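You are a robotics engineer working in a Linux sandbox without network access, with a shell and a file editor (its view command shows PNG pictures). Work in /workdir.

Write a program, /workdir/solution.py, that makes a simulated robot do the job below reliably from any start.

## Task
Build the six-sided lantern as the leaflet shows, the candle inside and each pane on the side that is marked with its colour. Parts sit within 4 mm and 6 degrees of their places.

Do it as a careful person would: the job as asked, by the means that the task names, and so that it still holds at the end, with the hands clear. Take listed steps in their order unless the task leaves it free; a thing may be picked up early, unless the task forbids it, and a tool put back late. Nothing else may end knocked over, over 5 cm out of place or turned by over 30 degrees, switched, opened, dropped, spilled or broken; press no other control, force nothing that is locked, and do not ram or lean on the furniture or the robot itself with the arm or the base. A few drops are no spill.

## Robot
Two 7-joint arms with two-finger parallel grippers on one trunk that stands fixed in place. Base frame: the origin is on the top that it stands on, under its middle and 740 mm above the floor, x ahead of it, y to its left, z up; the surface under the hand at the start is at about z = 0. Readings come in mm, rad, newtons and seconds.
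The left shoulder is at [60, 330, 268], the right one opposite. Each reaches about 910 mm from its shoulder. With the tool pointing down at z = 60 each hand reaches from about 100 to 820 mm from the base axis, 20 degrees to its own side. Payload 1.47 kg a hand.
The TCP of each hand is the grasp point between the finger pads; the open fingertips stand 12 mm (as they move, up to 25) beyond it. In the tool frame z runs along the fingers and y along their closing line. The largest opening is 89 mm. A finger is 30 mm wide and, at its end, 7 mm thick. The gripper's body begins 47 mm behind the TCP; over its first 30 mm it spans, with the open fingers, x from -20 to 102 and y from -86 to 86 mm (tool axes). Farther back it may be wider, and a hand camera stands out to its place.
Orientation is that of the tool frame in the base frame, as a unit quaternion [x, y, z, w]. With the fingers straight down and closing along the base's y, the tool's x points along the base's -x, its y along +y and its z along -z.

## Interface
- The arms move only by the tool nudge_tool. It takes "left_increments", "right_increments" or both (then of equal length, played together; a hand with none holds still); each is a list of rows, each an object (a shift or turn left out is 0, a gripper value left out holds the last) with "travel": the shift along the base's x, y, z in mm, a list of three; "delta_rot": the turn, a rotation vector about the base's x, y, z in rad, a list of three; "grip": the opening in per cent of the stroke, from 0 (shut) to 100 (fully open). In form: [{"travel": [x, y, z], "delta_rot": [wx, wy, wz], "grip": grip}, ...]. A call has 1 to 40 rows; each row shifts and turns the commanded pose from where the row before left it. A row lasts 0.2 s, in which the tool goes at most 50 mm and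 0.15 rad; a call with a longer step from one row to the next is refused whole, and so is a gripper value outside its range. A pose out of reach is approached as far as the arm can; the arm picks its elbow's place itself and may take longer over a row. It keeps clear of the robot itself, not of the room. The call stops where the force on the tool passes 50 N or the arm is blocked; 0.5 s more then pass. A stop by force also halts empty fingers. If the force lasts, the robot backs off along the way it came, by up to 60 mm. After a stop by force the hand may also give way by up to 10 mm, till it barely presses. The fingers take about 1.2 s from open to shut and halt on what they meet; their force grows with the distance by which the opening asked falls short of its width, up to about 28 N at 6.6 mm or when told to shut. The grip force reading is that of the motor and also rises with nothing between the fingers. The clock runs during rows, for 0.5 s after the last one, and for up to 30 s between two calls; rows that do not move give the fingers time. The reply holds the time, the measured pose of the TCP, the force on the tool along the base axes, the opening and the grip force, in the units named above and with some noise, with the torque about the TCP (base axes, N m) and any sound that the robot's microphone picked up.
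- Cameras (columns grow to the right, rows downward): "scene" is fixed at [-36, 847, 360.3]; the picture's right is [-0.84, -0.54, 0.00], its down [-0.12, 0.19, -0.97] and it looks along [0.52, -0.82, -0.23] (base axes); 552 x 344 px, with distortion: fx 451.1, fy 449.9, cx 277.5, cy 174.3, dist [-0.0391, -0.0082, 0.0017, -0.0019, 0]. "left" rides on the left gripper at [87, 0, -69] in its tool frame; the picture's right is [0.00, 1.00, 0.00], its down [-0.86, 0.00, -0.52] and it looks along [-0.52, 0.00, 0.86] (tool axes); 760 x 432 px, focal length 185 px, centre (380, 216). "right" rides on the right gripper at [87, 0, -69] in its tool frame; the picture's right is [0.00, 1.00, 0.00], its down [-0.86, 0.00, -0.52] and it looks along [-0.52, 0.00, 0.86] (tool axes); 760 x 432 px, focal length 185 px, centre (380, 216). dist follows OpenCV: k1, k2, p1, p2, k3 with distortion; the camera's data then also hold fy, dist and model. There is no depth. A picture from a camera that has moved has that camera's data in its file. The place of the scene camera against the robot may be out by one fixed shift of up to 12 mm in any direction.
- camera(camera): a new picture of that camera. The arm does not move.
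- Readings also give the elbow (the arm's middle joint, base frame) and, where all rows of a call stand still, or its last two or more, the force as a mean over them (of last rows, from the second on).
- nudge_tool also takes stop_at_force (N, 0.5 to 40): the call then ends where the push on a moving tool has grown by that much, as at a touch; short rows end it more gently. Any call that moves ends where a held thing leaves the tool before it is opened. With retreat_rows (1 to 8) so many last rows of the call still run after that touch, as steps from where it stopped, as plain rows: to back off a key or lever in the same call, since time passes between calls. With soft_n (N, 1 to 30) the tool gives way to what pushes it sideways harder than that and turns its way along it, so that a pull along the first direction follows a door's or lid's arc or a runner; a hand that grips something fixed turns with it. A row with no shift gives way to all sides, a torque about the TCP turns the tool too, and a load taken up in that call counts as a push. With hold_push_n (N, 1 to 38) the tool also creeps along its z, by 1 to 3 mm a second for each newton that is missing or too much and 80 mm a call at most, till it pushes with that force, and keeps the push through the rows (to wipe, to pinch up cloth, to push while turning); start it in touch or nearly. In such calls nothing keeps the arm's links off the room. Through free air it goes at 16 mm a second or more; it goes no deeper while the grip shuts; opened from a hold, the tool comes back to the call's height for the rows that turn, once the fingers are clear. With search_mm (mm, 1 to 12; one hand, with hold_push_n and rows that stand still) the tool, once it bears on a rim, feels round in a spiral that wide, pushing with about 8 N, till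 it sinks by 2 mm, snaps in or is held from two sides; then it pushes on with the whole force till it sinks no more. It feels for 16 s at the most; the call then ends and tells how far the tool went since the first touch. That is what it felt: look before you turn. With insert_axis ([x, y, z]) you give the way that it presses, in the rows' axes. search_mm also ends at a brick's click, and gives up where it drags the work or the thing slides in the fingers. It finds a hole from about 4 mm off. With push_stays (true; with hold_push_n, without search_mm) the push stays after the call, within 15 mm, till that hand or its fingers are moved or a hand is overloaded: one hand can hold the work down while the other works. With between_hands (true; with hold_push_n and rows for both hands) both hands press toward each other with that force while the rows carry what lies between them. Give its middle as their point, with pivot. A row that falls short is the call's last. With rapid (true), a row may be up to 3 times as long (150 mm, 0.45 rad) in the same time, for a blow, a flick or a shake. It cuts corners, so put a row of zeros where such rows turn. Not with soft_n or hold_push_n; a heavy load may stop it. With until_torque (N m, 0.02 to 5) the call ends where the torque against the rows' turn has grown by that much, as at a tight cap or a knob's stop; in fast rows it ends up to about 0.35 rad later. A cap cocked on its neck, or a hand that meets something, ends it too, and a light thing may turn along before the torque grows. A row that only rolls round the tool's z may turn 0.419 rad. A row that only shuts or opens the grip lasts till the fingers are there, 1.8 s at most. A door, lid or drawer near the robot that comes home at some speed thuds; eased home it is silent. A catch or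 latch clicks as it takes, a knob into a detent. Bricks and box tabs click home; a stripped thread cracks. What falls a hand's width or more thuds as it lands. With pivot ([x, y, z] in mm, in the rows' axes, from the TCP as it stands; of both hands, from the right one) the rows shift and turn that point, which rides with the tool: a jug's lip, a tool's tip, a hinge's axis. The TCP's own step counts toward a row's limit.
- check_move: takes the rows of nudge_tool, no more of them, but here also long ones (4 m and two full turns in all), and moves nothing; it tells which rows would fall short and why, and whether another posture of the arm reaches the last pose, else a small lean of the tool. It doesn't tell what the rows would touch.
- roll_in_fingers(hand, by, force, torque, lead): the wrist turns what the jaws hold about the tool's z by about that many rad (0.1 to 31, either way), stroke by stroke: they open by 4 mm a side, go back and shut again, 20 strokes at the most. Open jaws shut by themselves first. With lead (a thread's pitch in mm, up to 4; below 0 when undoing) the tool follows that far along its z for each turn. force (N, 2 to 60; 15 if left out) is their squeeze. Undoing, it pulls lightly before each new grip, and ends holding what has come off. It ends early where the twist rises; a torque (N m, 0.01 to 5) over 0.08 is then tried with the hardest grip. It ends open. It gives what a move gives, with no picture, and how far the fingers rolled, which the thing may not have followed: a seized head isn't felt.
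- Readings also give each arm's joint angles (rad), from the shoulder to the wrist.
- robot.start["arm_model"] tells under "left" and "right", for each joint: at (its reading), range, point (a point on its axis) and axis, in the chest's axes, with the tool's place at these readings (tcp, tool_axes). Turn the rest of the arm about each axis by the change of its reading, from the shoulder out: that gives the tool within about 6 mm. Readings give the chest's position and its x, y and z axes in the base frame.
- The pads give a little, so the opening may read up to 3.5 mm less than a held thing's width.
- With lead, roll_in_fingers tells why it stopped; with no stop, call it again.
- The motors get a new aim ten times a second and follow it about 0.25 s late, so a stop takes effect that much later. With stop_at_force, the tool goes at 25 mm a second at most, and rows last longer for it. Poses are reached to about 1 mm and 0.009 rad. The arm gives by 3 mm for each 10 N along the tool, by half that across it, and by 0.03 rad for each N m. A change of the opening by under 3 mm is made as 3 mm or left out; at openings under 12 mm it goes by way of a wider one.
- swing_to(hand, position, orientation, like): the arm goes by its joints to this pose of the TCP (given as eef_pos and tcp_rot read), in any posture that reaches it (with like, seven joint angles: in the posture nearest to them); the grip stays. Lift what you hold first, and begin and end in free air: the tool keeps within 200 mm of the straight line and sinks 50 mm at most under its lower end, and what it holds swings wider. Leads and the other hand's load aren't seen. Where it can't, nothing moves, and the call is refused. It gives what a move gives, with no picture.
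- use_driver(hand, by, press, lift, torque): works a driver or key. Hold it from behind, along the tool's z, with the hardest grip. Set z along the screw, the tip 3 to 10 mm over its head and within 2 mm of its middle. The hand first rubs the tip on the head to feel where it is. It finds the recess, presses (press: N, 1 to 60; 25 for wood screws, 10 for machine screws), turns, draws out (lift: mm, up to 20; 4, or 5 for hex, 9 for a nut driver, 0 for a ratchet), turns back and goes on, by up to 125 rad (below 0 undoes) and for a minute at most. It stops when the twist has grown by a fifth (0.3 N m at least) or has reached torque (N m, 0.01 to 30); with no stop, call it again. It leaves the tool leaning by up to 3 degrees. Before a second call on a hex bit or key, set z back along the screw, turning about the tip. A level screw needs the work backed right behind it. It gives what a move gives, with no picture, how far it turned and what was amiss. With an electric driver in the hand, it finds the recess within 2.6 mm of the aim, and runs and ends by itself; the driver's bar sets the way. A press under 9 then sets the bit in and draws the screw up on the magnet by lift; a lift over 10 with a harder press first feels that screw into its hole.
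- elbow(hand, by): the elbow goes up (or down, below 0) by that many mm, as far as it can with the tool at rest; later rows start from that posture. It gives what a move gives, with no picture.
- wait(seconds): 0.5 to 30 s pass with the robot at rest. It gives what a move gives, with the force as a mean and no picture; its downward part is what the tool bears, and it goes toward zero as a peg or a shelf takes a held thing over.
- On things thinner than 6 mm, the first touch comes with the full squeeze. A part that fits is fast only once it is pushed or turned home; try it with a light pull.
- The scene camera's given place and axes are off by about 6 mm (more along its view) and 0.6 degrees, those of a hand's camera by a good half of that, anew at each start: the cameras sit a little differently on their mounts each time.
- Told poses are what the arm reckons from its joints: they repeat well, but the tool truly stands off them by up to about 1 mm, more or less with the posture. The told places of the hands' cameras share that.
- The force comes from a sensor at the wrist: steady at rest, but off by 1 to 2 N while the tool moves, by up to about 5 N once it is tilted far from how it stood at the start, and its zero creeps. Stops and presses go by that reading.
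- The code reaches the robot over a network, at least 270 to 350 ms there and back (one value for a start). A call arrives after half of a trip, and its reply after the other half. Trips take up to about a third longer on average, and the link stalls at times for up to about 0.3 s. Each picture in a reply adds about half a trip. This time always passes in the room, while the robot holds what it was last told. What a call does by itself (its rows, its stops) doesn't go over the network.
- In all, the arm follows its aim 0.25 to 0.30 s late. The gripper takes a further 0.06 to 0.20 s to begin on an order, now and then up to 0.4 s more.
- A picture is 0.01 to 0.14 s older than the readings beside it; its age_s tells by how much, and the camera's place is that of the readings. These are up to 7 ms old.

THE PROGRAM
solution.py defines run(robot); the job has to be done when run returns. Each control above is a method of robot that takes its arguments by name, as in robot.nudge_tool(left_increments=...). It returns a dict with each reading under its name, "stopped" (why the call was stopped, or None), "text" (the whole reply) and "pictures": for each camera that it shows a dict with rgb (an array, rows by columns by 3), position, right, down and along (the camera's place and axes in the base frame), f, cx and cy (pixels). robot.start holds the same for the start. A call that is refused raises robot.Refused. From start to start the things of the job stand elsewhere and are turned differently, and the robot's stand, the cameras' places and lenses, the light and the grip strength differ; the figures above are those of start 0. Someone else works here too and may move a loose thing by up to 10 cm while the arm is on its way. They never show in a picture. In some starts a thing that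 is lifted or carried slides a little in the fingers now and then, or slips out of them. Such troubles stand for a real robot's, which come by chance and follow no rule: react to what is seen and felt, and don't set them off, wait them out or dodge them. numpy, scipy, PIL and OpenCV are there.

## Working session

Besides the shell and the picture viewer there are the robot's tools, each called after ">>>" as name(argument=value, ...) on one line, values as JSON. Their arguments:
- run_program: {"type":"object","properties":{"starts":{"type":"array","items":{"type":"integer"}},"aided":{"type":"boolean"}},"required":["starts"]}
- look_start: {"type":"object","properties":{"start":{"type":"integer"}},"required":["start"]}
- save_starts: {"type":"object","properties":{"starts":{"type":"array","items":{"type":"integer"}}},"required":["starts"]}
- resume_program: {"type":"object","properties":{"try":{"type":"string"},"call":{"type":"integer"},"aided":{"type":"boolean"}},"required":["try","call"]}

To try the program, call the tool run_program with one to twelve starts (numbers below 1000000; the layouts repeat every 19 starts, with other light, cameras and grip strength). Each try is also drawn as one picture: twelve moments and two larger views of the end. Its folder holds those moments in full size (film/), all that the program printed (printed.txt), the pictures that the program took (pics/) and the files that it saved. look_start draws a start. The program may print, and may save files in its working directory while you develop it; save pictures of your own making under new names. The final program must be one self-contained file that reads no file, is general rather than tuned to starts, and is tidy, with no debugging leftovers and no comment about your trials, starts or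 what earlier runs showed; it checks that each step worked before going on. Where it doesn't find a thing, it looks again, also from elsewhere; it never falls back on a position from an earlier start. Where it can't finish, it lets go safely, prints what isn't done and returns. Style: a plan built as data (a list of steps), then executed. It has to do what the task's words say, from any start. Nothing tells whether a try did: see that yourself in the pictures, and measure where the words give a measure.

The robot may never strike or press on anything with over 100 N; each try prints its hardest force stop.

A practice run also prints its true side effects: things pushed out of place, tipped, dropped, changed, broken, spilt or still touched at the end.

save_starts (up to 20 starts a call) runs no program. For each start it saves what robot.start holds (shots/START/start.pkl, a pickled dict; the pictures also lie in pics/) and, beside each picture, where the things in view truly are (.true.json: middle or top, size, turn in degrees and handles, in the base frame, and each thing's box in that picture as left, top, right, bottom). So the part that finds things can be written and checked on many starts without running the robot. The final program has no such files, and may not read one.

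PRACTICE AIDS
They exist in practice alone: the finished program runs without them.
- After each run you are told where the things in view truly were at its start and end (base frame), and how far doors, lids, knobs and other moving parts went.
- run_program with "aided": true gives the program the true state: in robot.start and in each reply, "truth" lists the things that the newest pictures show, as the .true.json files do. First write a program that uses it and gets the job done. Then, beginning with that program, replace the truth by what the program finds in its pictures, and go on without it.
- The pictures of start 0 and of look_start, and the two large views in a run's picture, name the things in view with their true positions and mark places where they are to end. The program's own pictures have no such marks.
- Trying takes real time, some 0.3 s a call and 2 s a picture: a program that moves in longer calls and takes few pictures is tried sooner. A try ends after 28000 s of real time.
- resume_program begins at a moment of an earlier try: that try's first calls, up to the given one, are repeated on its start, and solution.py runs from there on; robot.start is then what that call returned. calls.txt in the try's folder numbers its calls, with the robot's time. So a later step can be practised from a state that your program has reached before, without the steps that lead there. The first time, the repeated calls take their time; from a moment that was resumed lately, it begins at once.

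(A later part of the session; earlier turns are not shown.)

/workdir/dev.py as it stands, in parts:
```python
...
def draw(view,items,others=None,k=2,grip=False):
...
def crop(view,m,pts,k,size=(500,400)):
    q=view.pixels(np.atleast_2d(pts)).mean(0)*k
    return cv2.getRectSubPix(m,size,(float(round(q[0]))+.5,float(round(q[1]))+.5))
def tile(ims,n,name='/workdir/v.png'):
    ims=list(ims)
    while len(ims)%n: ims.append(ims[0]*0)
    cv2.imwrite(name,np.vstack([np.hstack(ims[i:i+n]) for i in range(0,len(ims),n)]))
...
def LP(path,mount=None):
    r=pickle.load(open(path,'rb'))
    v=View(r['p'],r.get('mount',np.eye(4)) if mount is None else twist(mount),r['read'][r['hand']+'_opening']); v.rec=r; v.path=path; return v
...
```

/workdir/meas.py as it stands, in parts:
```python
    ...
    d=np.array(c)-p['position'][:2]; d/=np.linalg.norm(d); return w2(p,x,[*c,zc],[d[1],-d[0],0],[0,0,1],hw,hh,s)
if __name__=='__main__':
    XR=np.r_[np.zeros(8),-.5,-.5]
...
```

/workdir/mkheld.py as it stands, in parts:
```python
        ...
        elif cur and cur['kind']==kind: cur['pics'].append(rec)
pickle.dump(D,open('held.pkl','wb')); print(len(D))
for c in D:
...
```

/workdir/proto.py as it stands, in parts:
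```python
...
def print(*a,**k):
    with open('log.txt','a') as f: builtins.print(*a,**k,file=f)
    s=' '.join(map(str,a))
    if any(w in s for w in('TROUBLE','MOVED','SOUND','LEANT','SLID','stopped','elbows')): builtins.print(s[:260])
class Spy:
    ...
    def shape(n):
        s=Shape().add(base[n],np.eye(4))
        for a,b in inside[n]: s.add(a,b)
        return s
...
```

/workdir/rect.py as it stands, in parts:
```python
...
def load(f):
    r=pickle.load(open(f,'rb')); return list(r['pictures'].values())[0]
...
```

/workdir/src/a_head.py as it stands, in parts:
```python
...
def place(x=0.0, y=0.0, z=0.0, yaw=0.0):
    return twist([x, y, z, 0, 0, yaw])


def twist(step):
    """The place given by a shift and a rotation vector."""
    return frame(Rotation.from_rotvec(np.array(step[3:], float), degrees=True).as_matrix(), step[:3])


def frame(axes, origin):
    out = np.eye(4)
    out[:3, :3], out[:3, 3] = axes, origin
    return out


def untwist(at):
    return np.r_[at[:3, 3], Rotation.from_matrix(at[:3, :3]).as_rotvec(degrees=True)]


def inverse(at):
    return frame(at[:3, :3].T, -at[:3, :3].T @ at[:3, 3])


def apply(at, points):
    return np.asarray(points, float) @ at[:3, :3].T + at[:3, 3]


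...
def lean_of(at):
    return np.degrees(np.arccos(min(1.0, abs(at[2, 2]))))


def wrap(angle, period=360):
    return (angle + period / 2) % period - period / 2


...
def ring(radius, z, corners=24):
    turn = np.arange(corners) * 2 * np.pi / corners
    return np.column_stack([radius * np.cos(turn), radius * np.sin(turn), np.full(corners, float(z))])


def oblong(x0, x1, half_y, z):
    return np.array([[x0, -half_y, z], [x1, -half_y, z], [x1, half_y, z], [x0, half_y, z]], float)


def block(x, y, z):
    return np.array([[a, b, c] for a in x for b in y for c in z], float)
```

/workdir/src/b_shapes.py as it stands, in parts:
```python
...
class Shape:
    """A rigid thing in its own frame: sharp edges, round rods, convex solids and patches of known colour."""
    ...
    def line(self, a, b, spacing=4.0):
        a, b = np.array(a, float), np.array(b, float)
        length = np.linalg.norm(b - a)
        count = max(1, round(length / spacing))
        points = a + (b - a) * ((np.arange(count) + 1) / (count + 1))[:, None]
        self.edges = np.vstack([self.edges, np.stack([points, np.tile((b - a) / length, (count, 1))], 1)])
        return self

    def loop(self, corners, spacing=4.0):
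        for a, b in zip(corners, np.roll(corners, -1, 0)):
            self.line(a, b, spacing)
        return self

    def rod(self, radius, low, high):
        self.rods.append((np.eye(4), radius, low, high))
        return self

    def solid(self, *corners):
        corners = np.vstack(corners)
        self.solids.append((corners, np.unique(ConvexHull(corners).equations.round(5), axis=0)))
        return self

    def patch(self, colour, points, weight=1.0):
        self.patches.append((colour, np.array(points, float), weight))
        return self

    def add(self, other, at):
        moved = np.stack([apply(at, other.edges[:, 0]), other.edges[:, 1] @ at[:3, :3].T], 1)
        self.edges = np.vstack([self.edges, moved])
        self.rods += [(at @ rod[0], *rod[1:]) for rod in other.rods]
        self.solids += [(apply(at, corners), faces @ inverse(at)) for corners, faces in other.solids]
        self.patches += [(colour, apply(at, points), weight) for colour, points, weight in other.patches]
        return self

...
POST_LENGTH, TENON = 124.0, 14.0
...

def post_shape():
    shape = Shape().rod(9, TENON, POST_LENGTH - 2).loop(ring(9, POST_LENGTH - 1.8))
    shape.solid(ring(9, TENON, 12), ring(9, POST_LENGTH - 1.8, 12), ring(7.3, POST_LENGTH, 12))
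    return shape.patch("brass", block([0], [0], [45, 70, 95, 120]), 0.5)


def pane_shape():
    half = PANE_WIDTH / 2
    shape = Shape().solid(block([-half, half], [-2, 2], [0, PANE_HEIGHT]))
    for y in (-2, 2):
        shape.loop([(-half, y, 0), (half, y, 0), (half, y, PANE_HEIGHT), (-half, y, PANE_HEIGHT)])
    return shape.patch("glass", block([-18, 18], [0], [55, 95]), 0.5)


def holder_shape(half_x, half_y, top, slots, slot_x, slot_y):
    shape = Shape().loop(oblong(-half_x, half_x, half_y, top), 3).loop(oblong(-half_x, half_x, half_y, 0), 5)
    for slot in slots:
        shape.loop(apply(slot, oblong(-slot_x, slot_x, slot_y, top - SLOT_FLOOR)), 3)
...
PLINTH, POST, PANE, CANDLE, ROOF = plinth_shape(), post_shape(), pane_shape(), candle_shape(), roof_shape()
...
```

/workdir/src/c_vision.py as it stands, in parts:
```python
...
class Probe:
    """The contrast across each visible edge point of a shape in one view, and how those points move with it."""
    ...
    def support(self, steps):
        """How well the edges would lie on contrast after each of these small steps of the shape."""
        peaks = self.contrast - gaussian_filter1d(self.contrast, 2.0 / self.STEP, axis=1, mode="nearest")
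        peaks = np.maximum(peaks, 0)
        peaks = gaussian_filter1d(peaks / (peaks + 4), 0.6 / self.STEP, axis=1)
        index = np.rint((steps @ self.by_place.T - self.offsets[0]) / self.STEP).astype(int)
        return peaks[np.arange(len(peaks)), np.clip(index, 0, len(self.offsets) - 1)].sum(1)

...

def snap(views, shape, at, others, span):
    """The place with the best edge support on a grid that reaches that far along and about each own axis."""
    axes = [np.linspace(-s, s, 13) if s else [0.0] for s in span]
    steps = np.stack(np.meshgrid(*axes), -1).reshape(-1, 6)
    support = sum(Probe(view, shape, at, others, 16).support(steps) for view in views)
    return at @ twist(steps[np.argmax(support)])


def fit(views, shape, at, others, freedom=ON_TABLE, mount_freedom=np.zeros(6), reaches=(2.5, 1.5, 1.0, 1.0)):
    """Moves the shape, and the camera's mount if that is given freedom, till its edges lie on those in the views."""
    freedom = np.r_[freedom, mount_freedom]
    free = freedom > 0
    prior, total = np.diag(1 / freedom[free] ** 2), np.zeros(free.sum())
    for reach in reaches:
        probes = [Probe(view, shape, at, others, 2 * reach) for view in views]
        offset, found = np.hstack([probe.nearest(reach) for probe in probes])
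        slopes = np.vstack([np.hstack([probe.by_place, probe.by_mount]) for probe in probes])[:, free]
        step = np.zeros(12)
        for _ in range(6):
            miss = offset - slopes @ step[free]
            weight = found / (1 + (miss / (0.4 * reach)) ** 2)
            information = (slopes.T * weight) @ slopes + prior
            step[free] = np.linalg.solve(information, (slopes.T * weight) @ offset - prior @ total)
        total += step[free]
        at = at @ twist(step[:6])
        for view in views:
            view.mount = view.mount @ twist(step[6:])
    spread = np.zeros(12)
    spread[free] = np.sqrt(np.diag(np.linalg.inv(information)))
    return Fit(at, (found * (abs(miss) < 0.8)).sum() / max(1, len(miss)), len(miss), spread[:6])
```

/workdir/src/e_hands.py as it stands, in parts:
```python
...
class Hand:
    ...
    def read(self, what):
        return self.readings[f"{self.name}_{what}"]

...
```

View /workdir/v.png

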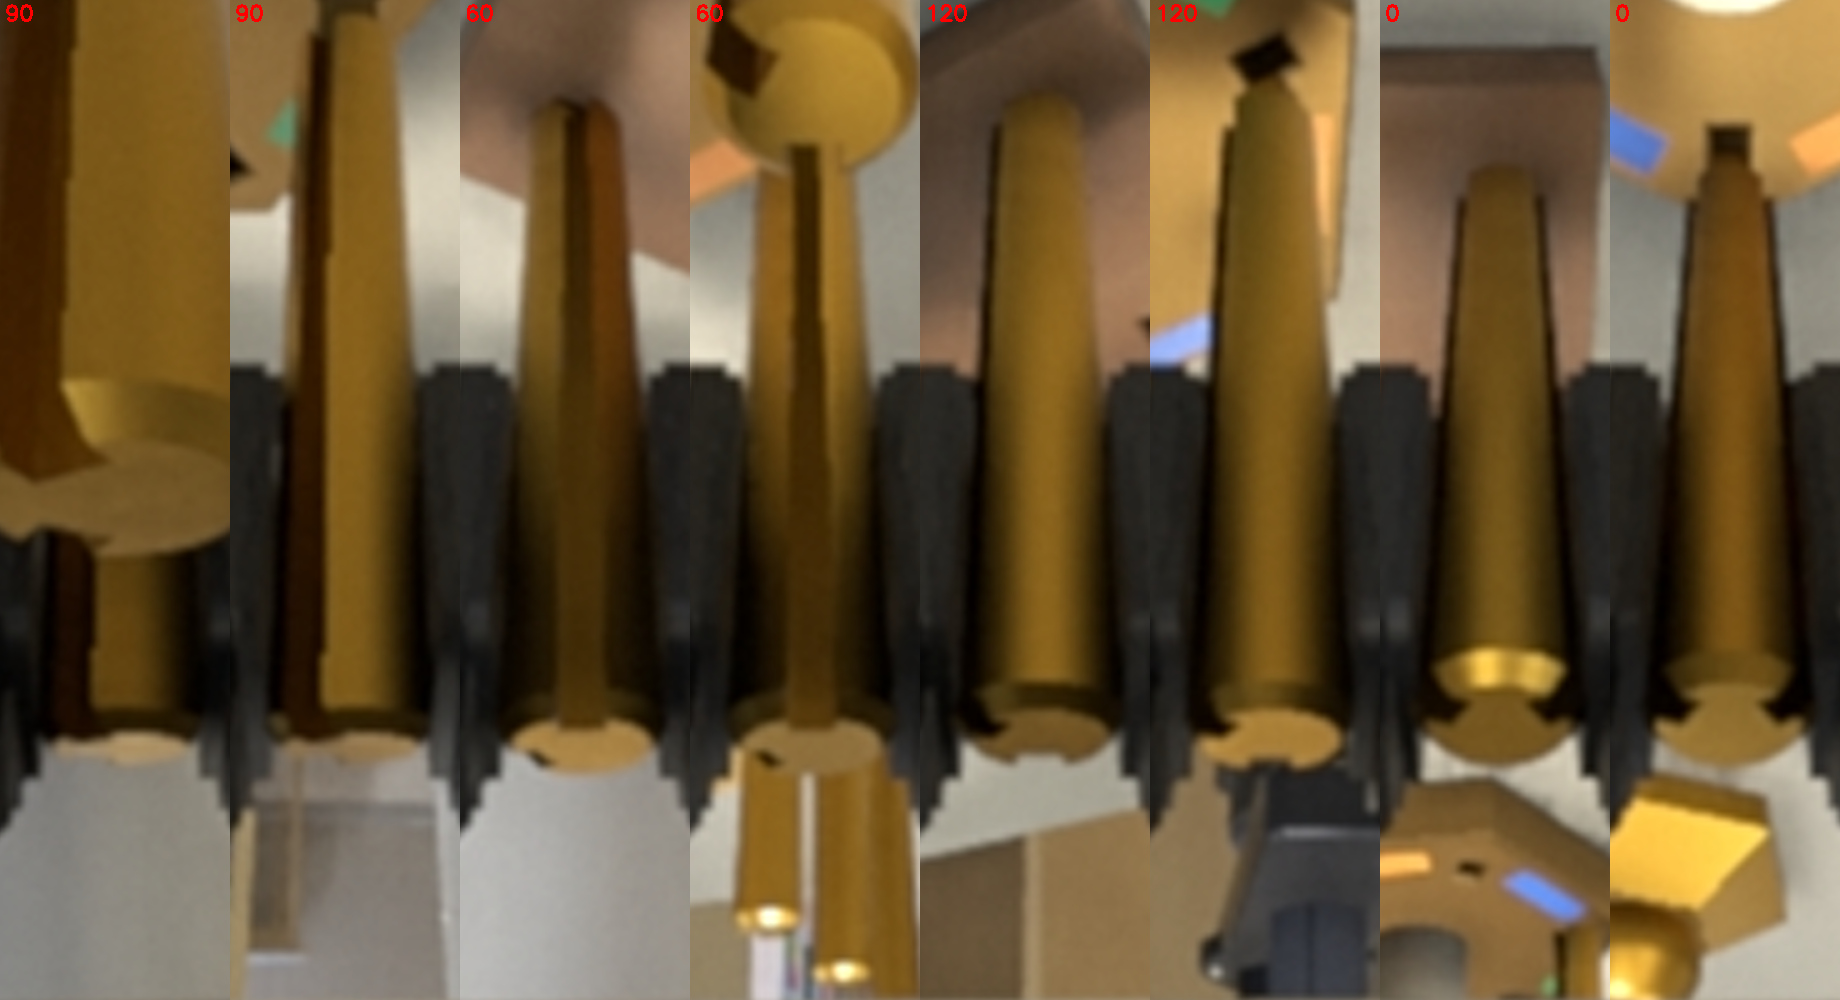

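```bash
cd /workdir && cat > t9.py <<'E'
exec(open('dev.py').read())
D=pickle.load(open('held.pkl','rb'))
import collections
def arc(shape,radius,z,a0,a1,n):
    t=np.radians(np.linspace(a0,a1,n+1)); p=np.c_[radius*np.cos(t),radius*np.sin(t),np.full(n+1,z)]
    for a,b in zip(p,p[1:]): shape.line(a,b)
def post(ch=3.5,rt=7.0,gw=2.3):
    s=Shape().rod(9,TENON,POST_LENGTH-ch)
    for r,z in((9,POST_LENGTH-ch),(rt,POST_LENGTH),(9,TENON)):
        h=np.degrees(np.arcsin(gw/r)); arc(s,r,z,-120+h,120-h,16); arc(s,r,z,120+h,240-h,7)
    for g in(-120,120):
        for y in(-gw,gw): s.line(*apply(place(yaw=g),[(np.sqrt(81-gw*gw),y,TENON),(np.sqrt(81-gw*gw),y,POST_LENGTH-ch)]))
    s.loop(oblong(-6.5,6.5,5,0),2)
    s.solid(ring(9,TENON,12),ring(9,POST_LENGTH-ch,12),ring(rt,POST_LENGTH,12)).solid(block([-6.5,6.5],[-5,5],[0,TENON]))
    return s
if __name__=='__main__':
  S=post(); ims=[];seen=collections.Counter()
  for c in D:
    k=round(c['pics'][0]['yaw']/15)*15
    if c['kind']=='post' and seen[k]<1 and len(c['pics'])>2 and lean_of(c['held'])<3:
        seen[k]+=1
        v=LP(c['pics'][1]['f']); f=fit([v],S,snap([v],S,v.tool@c['held'],Shape(),[3,3,3,0,0,0]),Shape(),np.array([2,2,5,1,1,3.]))
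        print(k,untwist(inverse(v.tool@c['held'])@f.at),f.share,f.count,f.spread)
        m=draw(v,[(S,f.at)],k=8); a=crop(v,m,apply(v.tool,[[0,0,-12]]),8,(300,400)); b=crop(v,m,apply(v.tool,[[0,0,85]]),8,(300,400))
        cv2.putText(b,str(k),(5,20),0,.7,(0,0,255),2); ims.append(np.vstack([b,a]))
  tile(ims[:6],6)
E
python t9.py
```

```text
0 [ 1.21 -0.96  0.44 -0.05  0.12 -0.33] 0.8192771084337349 166 [0.69 0.18 0.6  0.14 0.48 1.5 ]
120 [-0.39 -0.53  0.97  0.08 -0.07 -0.48] 0.8571428571428571 126 [0.33 0.44 0.62 0.35 0.23 1.66]
90 [ 0.09 -0.53  0.86 -0.3  -0.23 -0.36] 0.8633093525179856 139 [0.2  0.61 0.66 0.43 0.12 1.17]
60 [ 0.78 -0.53  0.76 -0.5  -0.45  0.61] 0.8248175182481752 137 [0.41 0.6  0.73 0.4  0.27 1.09]
180 [-2.09  0.85  0.74  0.11  0.65  0.07] 0.7241379310344828 87 [0.66 0.24 0.72 0.17 0.45 2.92]
-180 [-2.02  0.64  0.03  0.19  0.21  0.02] 0.7303370786516854 89 [0.63 0.25 0.74 0.18 0.47 2.91]
-120 [-1.5   1.59  0.22  0.7   0.05 -1.26] 0.8861788617886179 123 [0.34 0.47 0.67 0.38 0.24 1.69]
```

View /workdir/v.png

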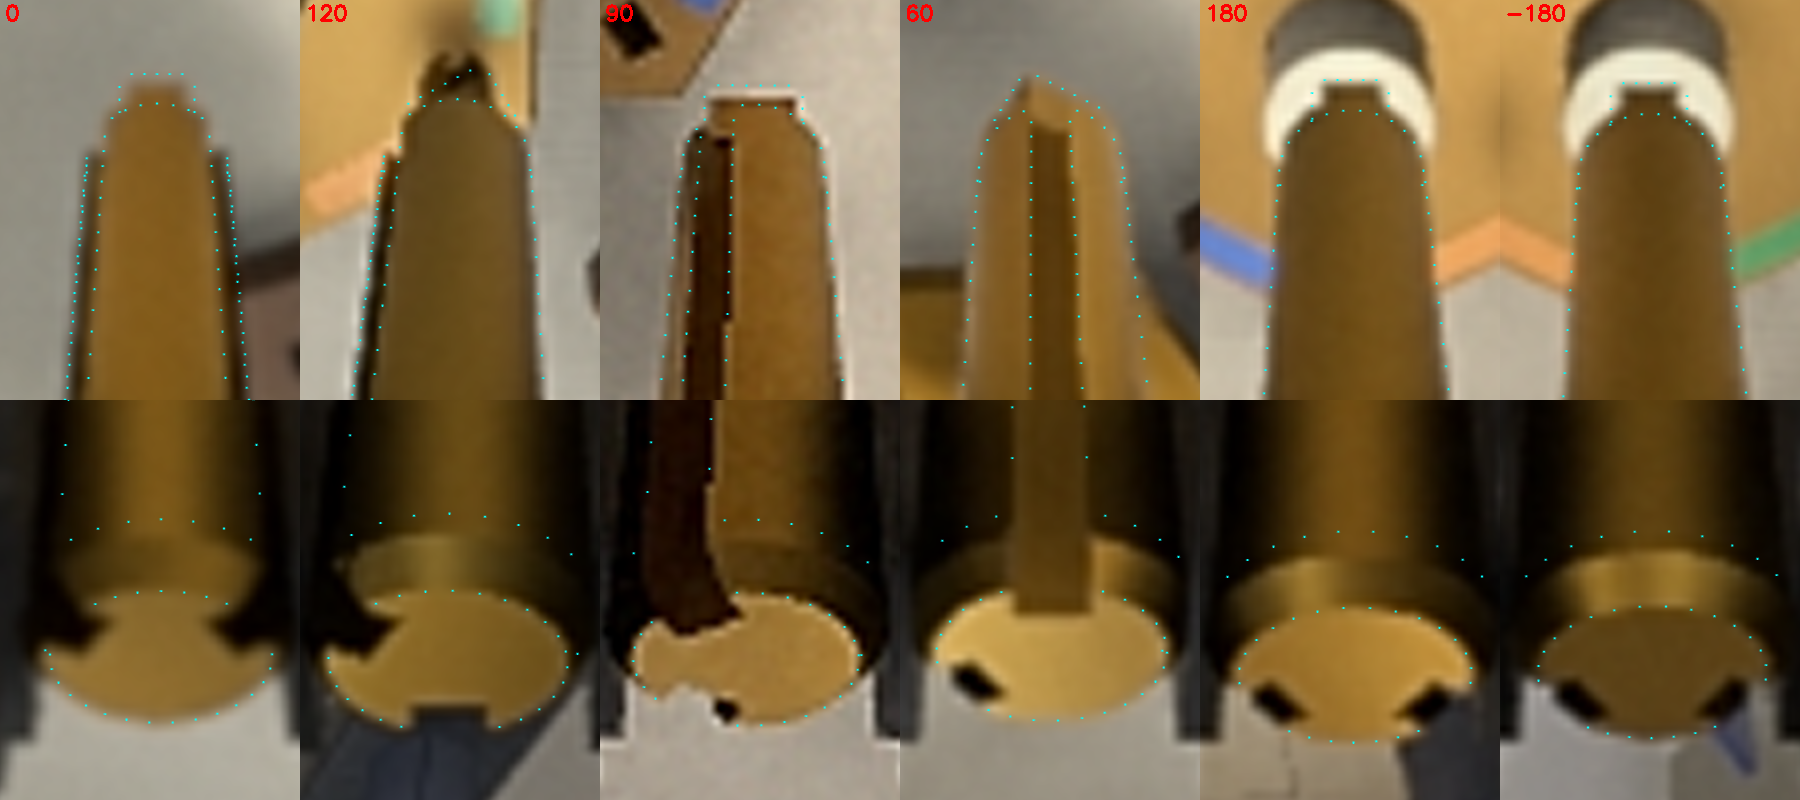

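```bash
cd /workdir && cat > t10.py <<'E'
exec(open('dev.py').read())
D=pickle.load(open('held.pkl','rb'))
def arc(shape,radius,z,a0,a1,n):
    t=np.radians(np.linspace(a0,a1,n+1)); p=np.c_[radius*np.cos(t),radius*np.sin(t),np.full(n+1,z)]
    for a,b in zip(p,p[1:]): shape.line(a,b)
def post(ch=2.0,rt=7.0,gw=2.25,fl=4,tx=5.8,ty=4.3,R=9,ten=14,only=None):
    s=Shape(); on=lambda k: only in(None,k)
    if on('R'): s.rod(R,TENON,POST_LENGTH-ch)
    for k,r,z in(('ch',9,POST_LENGTH-ch),('rt',rt,POST_LENGTH),('ten',9,ten)):
        h=np.degrees(np.arcsin(gw/r))
        if on(k): arc(s,r,z,-120+h,120-h,16); arc(s,r,z,120+h,240-h,7)
    for g in(-120,120):
        for y in(-gw,gw):
            if on('gw'): s.line(*apply(place(yaw=g),[(np.sqrt(81-gw*gw),y,TENON),(np.sqrt(81-gw*gw),y,POST_LENGTH-ch)])); s.line(*apply(place(yaw=g),[(fl,y,POST_LENGTH),(6.6,y,POST_LENGTH)]),1.5)
        if on('fl'): s.line(*apply(place(yaw=g),[(fl,-gw,POST_LENGTH),(fl,gw,POST_LENGTH)]),1.5)
    if on('tx') or on('ty'): s.loop(oblong(-tx,tx,ty,0),2)
    s.solid(ring(9,TENON,12),ring(9,POST_LENGTH-ch,12),ring(rt,POST_LENGTH,12)).solid(block([-tx,tx],[-ty,ty],[0,TENON]))
    return s
P=dict(ch=2.0,rt=7.0,gw=2.25,fl=4,tx=5.8,ty=4.3,R=9,ten=14)
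C=[c for c in D if c['kind']=='post' and len(c['pics'])>1 and abs(c['pics'][1]['centre']-c['pics'][0]['centre']).max()<2.5][::2]
V=[LP(c['pics'][1]['f']) for c in C]
for it in range(2):
    S=post(**P); A=[fit([v],S,snap([v],S,v.tool@c['held'],Shape(),[3,3,3,0,0,0]),Shape(),np.array([2,2,5,1,1,3.])).at for v,c in zip(V,C)]
    for k in P:
        r=[]
        ds=np.linspace(-.9,.9,7) if k not in('gw','R') else np.linspace(-.45,.45,7)
        for d in ds:
            s=post(**{**P,k:P[k]+d},only=k); ps=[Probe(v,s,a,Shape(),2) for v,a in zip(V,A)]
            r.append(sum(p.support(np.zeros((1,6)))[0] for p in ps)/sum(len(p.contrast) for p in ps))
        r=np.array(r); print(k,P[k],r.round(3)*100); P[k]=round(P[k]+ds[r.argmax()],2)
print(P)
E
python t10.py
```

```text
ch 2.0 [28.6 36.9 46.2 50.4 41.9 26.  14.1]
rt 7.0 [30.  43.8 58.3 66.4 62.8 49.9 35. ]
gw 2.25 [48.8 53.  56.1 57.6 57.3 55.9 53.6]
fl 4 [23.3 38.6 56.3 68.  68.7 58.2 42. ]
tx 5.8 [62.8 65.2 64.6 63.3 60.9 57.8 55.7]
ty 4.3 [59.1 64.3 66.  65.2 61.7 56.5 51.4]
R 9 [67.4 71.3 73.1 72.5 69.3 64.  56.9]
ten 14 [59.5 59.  58.3 57.3 56.1 54.6 53.1]
ch 2.0 [28.7 37.  46.1 50.3 41.8 26.1 14.1]
rt 7.0 [30.2 44.  58.7 66.5 62.8 49.7 34.9]
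gw 2.25 [49.1 53.3 56.3 57.7 57.3 55.8 53.4]
fl 4.3 [37.3 54.8 67.4 69.1 59.6 43.4 28.9]
tx 5.2 [54.2 60.8 64.8 67.2 66.4 64.4 61.2]
ty 4.0 [57.4 62.9 66.8 67.2 65.2 61.4 56.1]
R 8.85 [62.6 67.8 71.6 73.1 72.3 68.9 63.5]
ten 13.1 [60.8 61.3 61.4 61.2 60.5 59.6 58.4]
{'ch': np.float64(2.0), 'rt': np.float64(7.0), 'gw': np.float64(2.25), 'fl': np.float64(4.3), 'tx': np.float64(5.2), 'ty': np.float64(4.0), 'R': np.float64(8.85), 'ten': np.float64(12.8)}
```

```bash
cd /workdir && python - <<'E'
s=open('src/b_shapes.py').read()
a=s.index('def post_shape():'); b=s.index('def pane_shape():')
s=s[:a]+'''def post_shape():
    shape = Shape().rod(8.9, TENON, POST_LENGTH - 2).loop(oblong(-5.3, 5.3, 4.0, 0), 2)
    for radius, z in ((9, POST_LENGTH - 2), (7, POST_LENGTH)):
        rim = ring(radius, z)
        for k in sorted(set(range(24)) - {7, 8, 15, 16}):
            shape.line(rim[k], rim[(k + 1) % 24])
    for groove in (place(yaw=120), place(yaw=-120)):
        shape.line(*apply(groove, block([4.15], [-2.25, 2.25], [POST_LENGTH])), 1.5)
        for y in (-2.25, 2.25):
            shape.line(*apply(groove, block([8.7], [y], [TENON, POST_LENGTH - 2])))
            shape.line(*apply(groove, block([4.15, 6.6], [y], [POST_LENGTH])), 1.2)
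    shape.solid(ring(9, TENON, 12), ring(9, POST_LENGTH - 2, 12), ring(7, POST_LENGTH, 12))
    shape.solid(block([-5.3, 5.3], [-4, 4], [0, TENON]))
    return shape.patch("brass", block([0], [0], [45, 70, 95, 120]), 0.5)


'''+s[b:]
open('src/b_shapes.py','w').write(s)
s=open('src/c_vision.py').read()
a=s.index('def snap('); b=s.index('def fit(')
s=s[:a]+'''def snap(views, shape, starts, others, span):
    """The place with the best edge support on grids round the starts, that far along and about each own axis."""
    axes = [np.linspace(-s, s, 13) if s else [0.0] for s in span]
    steps = np.stack(np.meshgrid(*axes), -1).reshape(-1, 6)
    support = np.array([sum(Probe(view, shape, at, others, 16).support(steps) for view in views) for at in starts])
    start, step = np.unravel_index(support.argmax(), support.shape)
    return starts[start] @ twist(steps[step])


'''+s[b:]
open('src/c_vision.py','w').write(s)
E
cat > t11.py <<'E'
exec(open('dev.py').read())
import time
D=pickle.load(open('held.pkl','rb'))
K=sys.argv[1]; S=dict(post=POST,pane=PANE,votive=CANDLE,roof=ROOF)[K]
def hold(v,S,held):
    s=Shape().add(S,held); up=(v.tool@held)[:3,2]
    starts=[frame(v.tool[:3,:3],v.tool[:3,3]+up*d) for d in range(-32,5,4)]
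    at=snap([v],s,starts,Shape(),[0,1.5,2,0,0,0])
    at=snap([v],s,[at],Shape(),[0,0,1.5,0,3,12*(K!='pane')])
    f=fit([v],s,at,Shape(),np.array([1,1,3,.3,1,3 if K!='pane' else .3]),reaches=(1.5,1,1))
    return inverse(v.tool)@f.at@held,f
E=[];t=time.time()
for c in D:
    if c['kind']!=K: continue
    h0=c['held'].copy(); ax=apply(h0,[0,0,dict(post=107,pane=90,votive=42,roof=95)[K]]); h0[:3,3]-=ax*[1,1,0]
    R=[]
    for r in c['pics'][:3]:
        v=LP(r['f']); h,f=hold(v,S,h0); d=untwist(inverse(h0)@h); foot=h[:3,3]-h0[:3,3]
        dz=r['centre'][2]-c['pics'][0]['centre'][2]; dy=wrap(r['yaw']-c['pics'][0]['yaw'])
        R.append([*foot,d[5],d[5]-dy,foot[2]-dz,f.share,np.hypot(*d[3:5])])
        if abs(d[5]-dy)>1.5 and K!='votive' or abs(foot[2]-dz)>2.5 or abs(dy)>2 or dz>2.5 or abs(foot[0])>2: print(r['f'][14:],r['tag'],round(c['pics'][0]['yaw']),'foot',foot,'yaw %.1f/%.1f dz %.1f'%(d[5],dy,dz),'sh %.2f'%f.share,d[3:5])
    if len(R)==3: E.append(R)
E=np.array(E); mad=lambda a:np.percentile(abs(a),[50,90],axis=0)
print('gripped',np.median(E[:,0],0),mad(E[:,0]-np.median(E[:,0],0)),sep='\n'); print('hi-grip',mad(E[:,1]-E[:,0]),'mid-hi',mad(E[:,2]-E[:,1]),sep='\n'); print(np.percentile(E[:,:,6],[1,10,50]),(time.time()-t)/len(E)/3)
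E
python t11.py post
```

```text
014_start1/p064.pkl gripped 90 foot [-4.07 -1.25  1.14] yaw 2.0/0.0 dz 0.0 sh 0.42 [-2.16  0.83]
014_start1/p069.pkl place_mid 90 foot [-4.12  0.26  1.02] yaw 0.3/-0.7 dz 0.1 sh 0.87 [-2.4   0.04]
014_start1/p092.pkl gripped 90 foot [-1.87 -3.66  0.21] yaw 5.2/0.0 dz 0.0 sh 0.38 [-0.85  1.98]
014_start1/p119.pkl gripped 60 foot [-3.2  -0.19 -0.41] yaw 0.8/0.0 dz 0.0 sh 0.88 [-1.45 -0.37]
014_start1/p122.pkl place_hi 60 foot [-1.85  0.02 -0.73] yaw 1.3/-0.7 dz -0.2 sh 0.89 [-0.98 -0.18]
014_start1/p124.pkl place_mid 60 foot [-2.5  -0.21 -0.79] yaw 0.8/-0.7 dz -0.2 sh 0.84 [-1.37 -0.3 ]
014_start1/p173.pkl place_hi 120 foot [-3.26  0.49  2.66] yaw 0.5/2.9 dz 3.0 sh 0.91 [-1.81  1.06]
014_start1/p175.pkl place_mid 120 foot [-3.3   0.43  2.64] yaw 0.9/2.7 dz 2.5 sh 0.89 [-1.85  1.13]
014_start2/p095.pkl gripped 90 foot [-2.09 -0.4  -0.15] yaw 0.4/0.0 dz 0.0 sh 0.52 [-1.17  0.1 ]
014_start2/p154.pkl place_hi 121 foot [-0.53 -0.22 -1.17] yaw 13.2/-0.7 dz -0.4 sh 0.84 [-0.36  0.27]
014_start2/p156.pkl place_mid 121 foot [ 0.41 -0.28 -0.88] yaw 14.0/-0.2 dz 0.2 sh 0.85 [ 0.13 -0.03]
014_start2/p208.pkl place_hi 120 foot [ 2.   -0.23 -1.17] yaw -0.4/-0.6 dz -0.5 sh 0.92 [ 0.85 -0.34]
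014_start2/p210.pkl place_mid 120 foot [ 0.48 -0.57 -1.21] yaw 13.5/-0.1 dz 0.3 sh 0.76 [0.31 0.1 ]
014_start3/p070.pkl gripped -179 foot [-0.96 -0.76 -0.89] yaw 2.0/0.0 dz 0.0 sh 0.59 [0.38 0.53]
014_start3/p100.pkl gripped -180 foot [-1.12  0.66 -1.14] yaw -2.5/0.0 dz 0.0 sh 0.63 [-0.49  0.66]
014_start4/p116.pkl gripped 120 foot [-1.7   0.29 -0.99] yaw 13.4/0.0 dz 0.0 sh 0.75 [-0.85  0.2 ]
014_start4/p119.pkl place_hi 120 foot [-1.25  0.28 -1.2 ] yaw 14.2/-0.3 dz -0.2 sh 0.80 [-0.74  0.14]
014_start4/p121.pkl place_mid 120 foot [-0.98  0.17 -1.15] yaw 12.7/-0.3 dz -0.0 sh 0.76 [-0.63  0.08]
014_start4/p165.pkl gripped 180 foot [-5.02 -0.08 -1.04] yaw 0.5/0.0 dz 0.0 sh 0.66 [0.03 2.42]
014_start4/p170.pkl place_mid 180 foot [ 0.52 -0.17 -1.16] yaw -1.9/-0.1 dz 0.0 sh 0.94 [0.02 0.03]
014_start4/p191.pkl gripped -180 foot [-2.74 -0.6  -1.02] yaw 1.8/0.0 dz 0.0 sh 0.91 [0.25 1.3 ]
014_start5/p101.pkl gripped 120 foot [-2.06 -0.41 -0.26] yaw 0.2/0.0 dz 0.0 sh 0.94 [-0.72  0.48]
014_start5/p135.pkl place_mid 60 foot [-2.46 -0.39 -0.77] yaw -0.2/0.4 dz -0.6 sh 0.85 [-1.12 -0.64]
014_start5/p163.pkl place_hi 120 foot [-0.79  0.33 -1.08] yaw 13.1/-0.1 dz 0.0 sh 0.84 [-0.45 -0.05]
014_start5/p165.pkl place_mid 120 foot [-1.96 -0.08 -1.31] yaw 13.5/-0.2 dz -0.3 sh 0.79 [-0.88  0.45]
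014_start5/p190.pkl gripped 180 foot [-3.06 -0.06 -0.94] yaw 0.4/0.0 dz 0.0 sh 0.89 [0.01 1.46]
014_start5/p227.pkl place_mid 0 foot [-2.74 -0.14 -1.12] yaw 0.0/0.0 dz -0.1 sh 0.94 [ 0.05 -1.37]
015_start10/p074.pkl place_hi 121 foot [-1.08  0.04  1.44] yaw -0.1/1.9 dz 2.7 sh 0.91 [-0.44  0.08]
015_start10/p076.pkl place_mid 121 foot [-1.1   0.02  1.43] yaw -0.2/1.9 dz 2.0 sh 0.93 [-0.5   0.05]
015_start10/p093.pkl gripped 61 foot [-2.85 -0.03 -0.79] yaw -0.5/0.0 dz 0.0 sh 0.90 [-1.17 -0.82]
015_start10/p167.pkl place_hi 61 foot [-1.27 -0.23  1.55] yaw -1.7/-3.1 dz 1.7 sh 0.93 [-0.57 -0.33]
015_start10/p169.pkl place_mid 61 foot [-0.19 -0.16  1.28] yaw -1.7/-3.2 dz 1.9 sh 0.75 [-0.21 -0.16]
015_start11/p116.pkl gripped 121 foot [-1.19 -0.24 -1.29] yaw 14.6/0.0 dz 0.0 sh 0.87 [-0.51  0.47]
015_start11/p165.pkl gripped 179 foot [-2.73  0.19 -1.21] yaw 0.0/0.0 dz 0.0 sh 0.90 [-0.01  1.43]
015_start11/p198.pkl place_hi 179 foot [-0.8   0.63 -1.02] yaw -1.6/0.7 dz -0.4 sh 0.94 [-0.23  0.48]
015_start11/p225.pkl gripped 60 foot [-4.08 -0.19 -1.59] yaw -0.7/0.0 dz 0.0 sh 0.89 [-1.72 -0.96]
015_start12/p093.pkl gripped 119 foot [-4.86 -0.29 -0.13] yaw 0.0/0.0 dz 0.0 sh 0.85 [-2.23  1.2 ]
015_start12/p096.pkl place_hi 119 foot [-1.29 -0.22  0.84] yaw -0.0/2.7 dz 1.2 sh 0.93 [-0.57  0.13]
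015_start12/p098.pkl place_mid 119 foot [-0.83 -0.34  0.69] yaw -0.0/2.6 dz 1.5 sh 0.92 [-0.33  0.06]
015_start13/p063.pkl gripped -180 foot [-0.18 -1.62 -0.63] yaw 2.2/0.0 dz 0.0 sh 0.42 [0.79 0.04]
015_start13/p132.pkl gripped 120 foot [-2.9  -0.61 -0.35] yaw 2.1/0.0 dz 0.0 sh 0.93 [-0.87  1.15]
015_start13/p190.pkl gripped -120 foot [-2.71  0.28 -1.48] yaw 0.3/0.0 dz 0.0 sh 0.93 [0.97 0.51]
015_start13/p195.pkl place_mid -120 foot [-2.05  0.16 -1.72] yaw 0.1/0.2 dz -0.1 sh 0.95 [0.86 0.4 ]
015_start14/p080.pkl place_mid 90 foot [-2.62 -0.45 -0.4 ] yaw 0.6/0.4 dz -0.2 sh 0.83 [-1.25 -0.02]
015_start14/p100.pkl gripped 61 foot [-3.81 -0.51 -1.25] yaw 0.0/0.0 dz 0.0 sh 0.89 [-1.68 -0.9 ]
015_start14/p130.pkl gripped 120 foot [-0.98 -0.08 -0.89] yaw 13.5/0.0 dz 0.0 sh 0.85 [-0.62  0.16]
015_start14/p133.pkl place_hi 120 foot [-1.54 -0.12 -0.98] yaw 13.4/-0.2 dz -0.6 sh 0.77 [-0.83  0.38]
015_start14/p135.pkl place_mid 120 foot [-1.34 -0.11 -0.82] yaw -1.9/0.3 dz -0.1 sh 0.87 [-0.63  0.13]
015_start14/p162.pkl place_hi 120 foot [-1.8  -0.39 -1.22] yaw 13.8/0.5 dz 0.0 sh 0.85 [-0.64  0.41]
015_start14/p164.pkl place_mid 120 foot [-0.34 -0.45 -1.39] yaw 14.2/0.0 dz -0.5 sh 0.82 [-0.13  0.15]
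015_start14/p190.pkl gripped 0 foot [-2.32 -0.59 -0.88] yaw -1.0/0.0 dz 0.0 sh 0.90 [-0.2  -1.08]
015_start14/p219.pkl gripped 180 foot [-2.71 -0.16 -1.13] yaw 0.1/0.0 dz 0.0 sh 0.81 [-0.2   1.48]
015_start14/p224.pkl place_mid 180 foot [-0.1   0.03 -1.15] yaw 2.2/0.0 dz 0.2 sh 0.83 [-0.15  0.28]
015_start15/p095.pkl place_mid 90 foot [-1.49 -0.45 -1.33] yaw 5.0/7.3 dz -0.4 sh 0.87 [-0.65 -0.14]
015_start16/p081.pkl place_mid 89 foot [-4.29 -0.   -1.71] yaw -0.3/0.2 dz -0.7 sh 0.92 [-2.55 -0.31]
015_start16/p104.pkl gripped 119 foot [-3.46 -0.41 -0.85] yaw -0.1/0.0 dz 0.0 sh 0.93 [-1.44  0.77]
015_start16/p135.pkl gripped 59 foot [-3.94  0.04 -1.34] yaw -0.4/0.0 dz 0.0 sh 0.92 [-1.46 -1.26]
015_start16/p211.pkl gripped 180 foot [-3.02 -0.24 -0.81] yaw 0.3/0.0 dz 0.0 sh 0.89 [-0.08  1.5 ]
015_start17/p129.pkl gripped 60 foot [-2.88 -0.26 -0.67] yaw 0.7/0.0 dz 0.0 sh 0.86 [-1.24 -0.36]
015_start17/p134.pkl place_mid 60 foot [-2.75 -0.39 -0.84] yaw 0.4/-0.1 dz 0.1 sh 0.84 [-1.32 -0.34]
015_start17/p159.pkl place_hi 120 foot [-0.55  0.21 -1.4 ] yaw 14.8/-0.4 dz 0.0 sh 0.83 [-0.34  0.18]
015_start17/p161.pkl place_mid 120 foot [-1.19 -0.01 -1.29] yaw 14.7/0.1 dz 0.3 sh 0.86 [-0.42  0.36]
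015_start17/p184.pkl gripped -180 foot [-2.32  0.35 -1.08] yaw -0.4/0.0 dz 0.0 sh 0.82 [-0.07  1.22]
015_start17/p220.pkl place_mid 0 foot [-1.07 -0.06 -1.64] yaw 10.0/0.2 dz 0.8 sh 0.66 [-0.15 -0.58]
015_start3/p070.pkl gripped -180 foot [-0.63 -0.68 -1.12] yaw 5.1/0.0 dz 0.0 sh 0.58 [1.   0.25]
015_start3/p073.pkl place_hi -180 foot [-1.19 -0.1  -1.08] yaw 3.1/-0.3 dz -0.2 sh 0.99 [0.64 0.48]
015_start3/p075.pkl place_mid -180 foot [-0.63  0.02 -1.1 ] yaw 2.2/-0.3 dz -0.2 sh 0.95 [0.57 0.2 ]
015_start3/p094.pkl gripped -179 foot [ 0.59 -0.17 -1.5 ] yaw 3.9/0.0 dz 0.0 sh 0.50 [ 0.71 -0.34]
015_start3/p097.pkl place_hi -179 foot [-1.65  0.16 -1.11] yaw 2.1/-0.3 dz 0.2 sh 0.97 [0.55 0.67]
015_start3/p099.pkl place_mid -179 foot [-1.38  0.14 -1.18] yaw 2.5/-0.3 dz 0.2 sh 0.92 [0.53 0.56]
015_start3/p124.pkl gripped 120 foot [-0.52 -0.18 -0.62] yaw 14.6/0.0 dz 0.0 sh 0.76 [0.07 0.37]
015_start3/p127.pkl place_hi 120 foot [ 0.02  0.19 24.4 ] yaw 13.3/6.1 dz 24.7 sh 0.88 [0.01 0.24]
015_start3/p129.pkl place_mid 120 foot [ 0.56  0.17 24.5 ] yaw 13.7/6.1 dz 24.6 sh 0.89 [0.24 0.05]
015_start6/p069.pkl gripped 120 foot [-1.81 -0.63 -1.08] yaw 13.2/0.0 dz 0.0 sh 0.80 [-0.58  0.44]
015_start6/p072.pkl place_hi 120 foot [-1.62 -0.46 -1.44] yaw 13.1/0.4 dz 0.0 sh 0.85 [-0.72  0.48]
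015_start6/p074.pkl place_mid 120 foot [-1.74 -0.51 -1.42] yaw 13.6/0.4 dz -0.2 sh 0.85 [-0.7  0.5]
015_start6/p120.pkl gripped 120 foot [-0.93 -0.8  -0.93] yaw 13.1/0.0 dz 0.0 sh 0.81 [-0.21  0.34]
015_start6/p123.pkl place_hi 120 foot [-1.23 -0.48 -1.14] yaw 13.5/0.9 dz -0.1 sh 0.83 [-0.49  0.37]
015_start6/p125.pkl place_mid 120 foot [-1.82 -0.63 -1.08] yaw 14.2/0.3 dz 0.4 sh 0.85 [-0.6   0.61]
015_start6/p149.pkl gripped 179 foot [-0.66 -0.38 -0.89] yaw -1.9/0.0 dz 0.0 sh 0.80 [0.07 0.56]
015_start6/p154.pkl place_mid 179 foot [ 0.98 -0.43 -0.7 ] yaw -1.5/0.5 dz 0.3 sh 0.76 [ 0.07 -0.34]
015_start6/p208.pkl gripped 179 foot [-2.95  0.22 -0.94] yaw -0.4/0.0 dz 0.0 sh 0.68 [-0.26  1.44]
015_start6/p213.pkl place_mid 179 foot [-0.27  0.21 -1.02] yaw -1.8/0.9 dz -0.5 sh 0.84 [-0.22  0.24]
015_start7/p136.pkl gripped 60 foot [-4.25  0.09 -1.23] yaw 0.5/0.0 dz 0.0 sh 0.88 [-2.11 -0.95]
015_start7/p190.pkl gripped 179 foot [ 0.08  1.04 -1.01] yaw 1.9/0.0 dz 0.0 sh 0.64 [-0.07  0.18]
015_start7/p217.pkl gripped 59 foot [-3.48  0.47 -0.79] yaw 0.5/0.0 dz 0.0 sh 0.89 [-1.61 -0.98]
015_start9/p123.pkl place_hi 120 foot [-0.88 -0.07  0.8 ] yaw 1.2/2.5 dz 1.8 sh 0.94 [-0.31  0.25]
015_start9/p125.pkl place_mid 120 foot [-0.99 -0.13  0.85] yaw 1.1/3.0 dz 2.1 sh 0.95 [-0.32  0.28]
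015_start9/p147.pkl gripped -180 foot [ 1.8  -0.14 -0.69] yaw 1.6/0.0 dz 0.0 sh 0.79 [ 0.25 -0.69]
015_start9/p197.pkl gripped 180 foot [-2.24  0.43 -0.88] yaw 0.3/0.0 dz 0.0 sh 0.93 [-0.11  1.14]
gripped
[-1.29 -0.16 -0.96  0.26  0.26 -0.96  0.88  0.71]
[[0.75 0.26 0.26 0.54 0.54 0.26 0.06 0.32]
 [2.51 0.66 0.7  3.28 3.28 0.7  0.36 1.07]]
hi-grip
[[0.88 0.15 0.14 0.4  0.62 0.29 0.06 0.26]
 [2.73 0.52 0.42 2.09 2.66 0.72 0.42 1.35]]
mid-hi
[[0.57 0.06 0.11 0.28 0.42 0.32 0.02 0.2 ]
 [1.59 0.19 0.29 1.22 1.35 0.83 0.07 0.55]]
[0.45 0.74 0.91] 0.03870650553235821
```

```bash
cd /workdir && cat > t12.py <<'E'
exec(open('t11.py').read().split('E=[]')[0])
ims=[]
for key in('015_start12/p096','015_start10/p167','015_start15/p095'):
    c=[c for c in D if any(key in r['f'] for r in c['pics'])][0]
    h0=c['held'].copy(); ax=apply(h0,[0,0,107]); h0[:3,3]-=ax*[1,1,0]
    for r in (c['pics'][0],c['pics'][2]):
        v=LP(r['f']); h,f=hold(v,S,h0); print(r['f'][14:],untwist(inverse(h0)@h),r['yaw'],f.spread)
        m=draw(v,[(S,v.tool@h)],k=8); a=crop(v,m,apply(v.tool,[[0,0,-12]]),8,(300,400)); b=crop(v,m,apply(v.tool,[[0,0,65]]),8,(300,550))
        ims.append(np.vstack([b,a]))
tile(ims,6)
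E
python t12.py post
```

```text
015_start12/p093.pkl [-2.47 -3.79  1.8  -2.23  1.2   0.02] 119.41022773677616 [0.74 0.17 0.53 0.27 0.49 0.79]
015_start12/p098.pkl [-0.8  -0.72 -0.36 -0.33  0.06 -0.01] 122.04367713421789 [0.69 0.16 0.46 0.26 0.41 0.8 ]
015_start10/p164.pkl [ 0.85 -1.32  1.59 -0.5  -0.65 -0.81] 60.69613203042752 [0.71 0.13 0.46 0.18 0.44 0.91]
015_start10/p169.pkl [ 0.06 -0.43 -1.22 -0.21 -0.16 -1.68] 57.50666089313853 [0.79 0.14 0.51 0.2  0.65 0.95]
015_start15/p090.pkl [-0.11  0.93  1.4   0.44 -0.33 -0.09] 90.08770172290099 [0.69 0.13 0.44 0.18 0.38 1.26]
015_start15/p095.pkl [-0.46 -1.49  1.32 -0.65 -0.14  5.  ] 97.38422581388829 [0.66 0.12 0.45 0.13 0.34 1.17]
```

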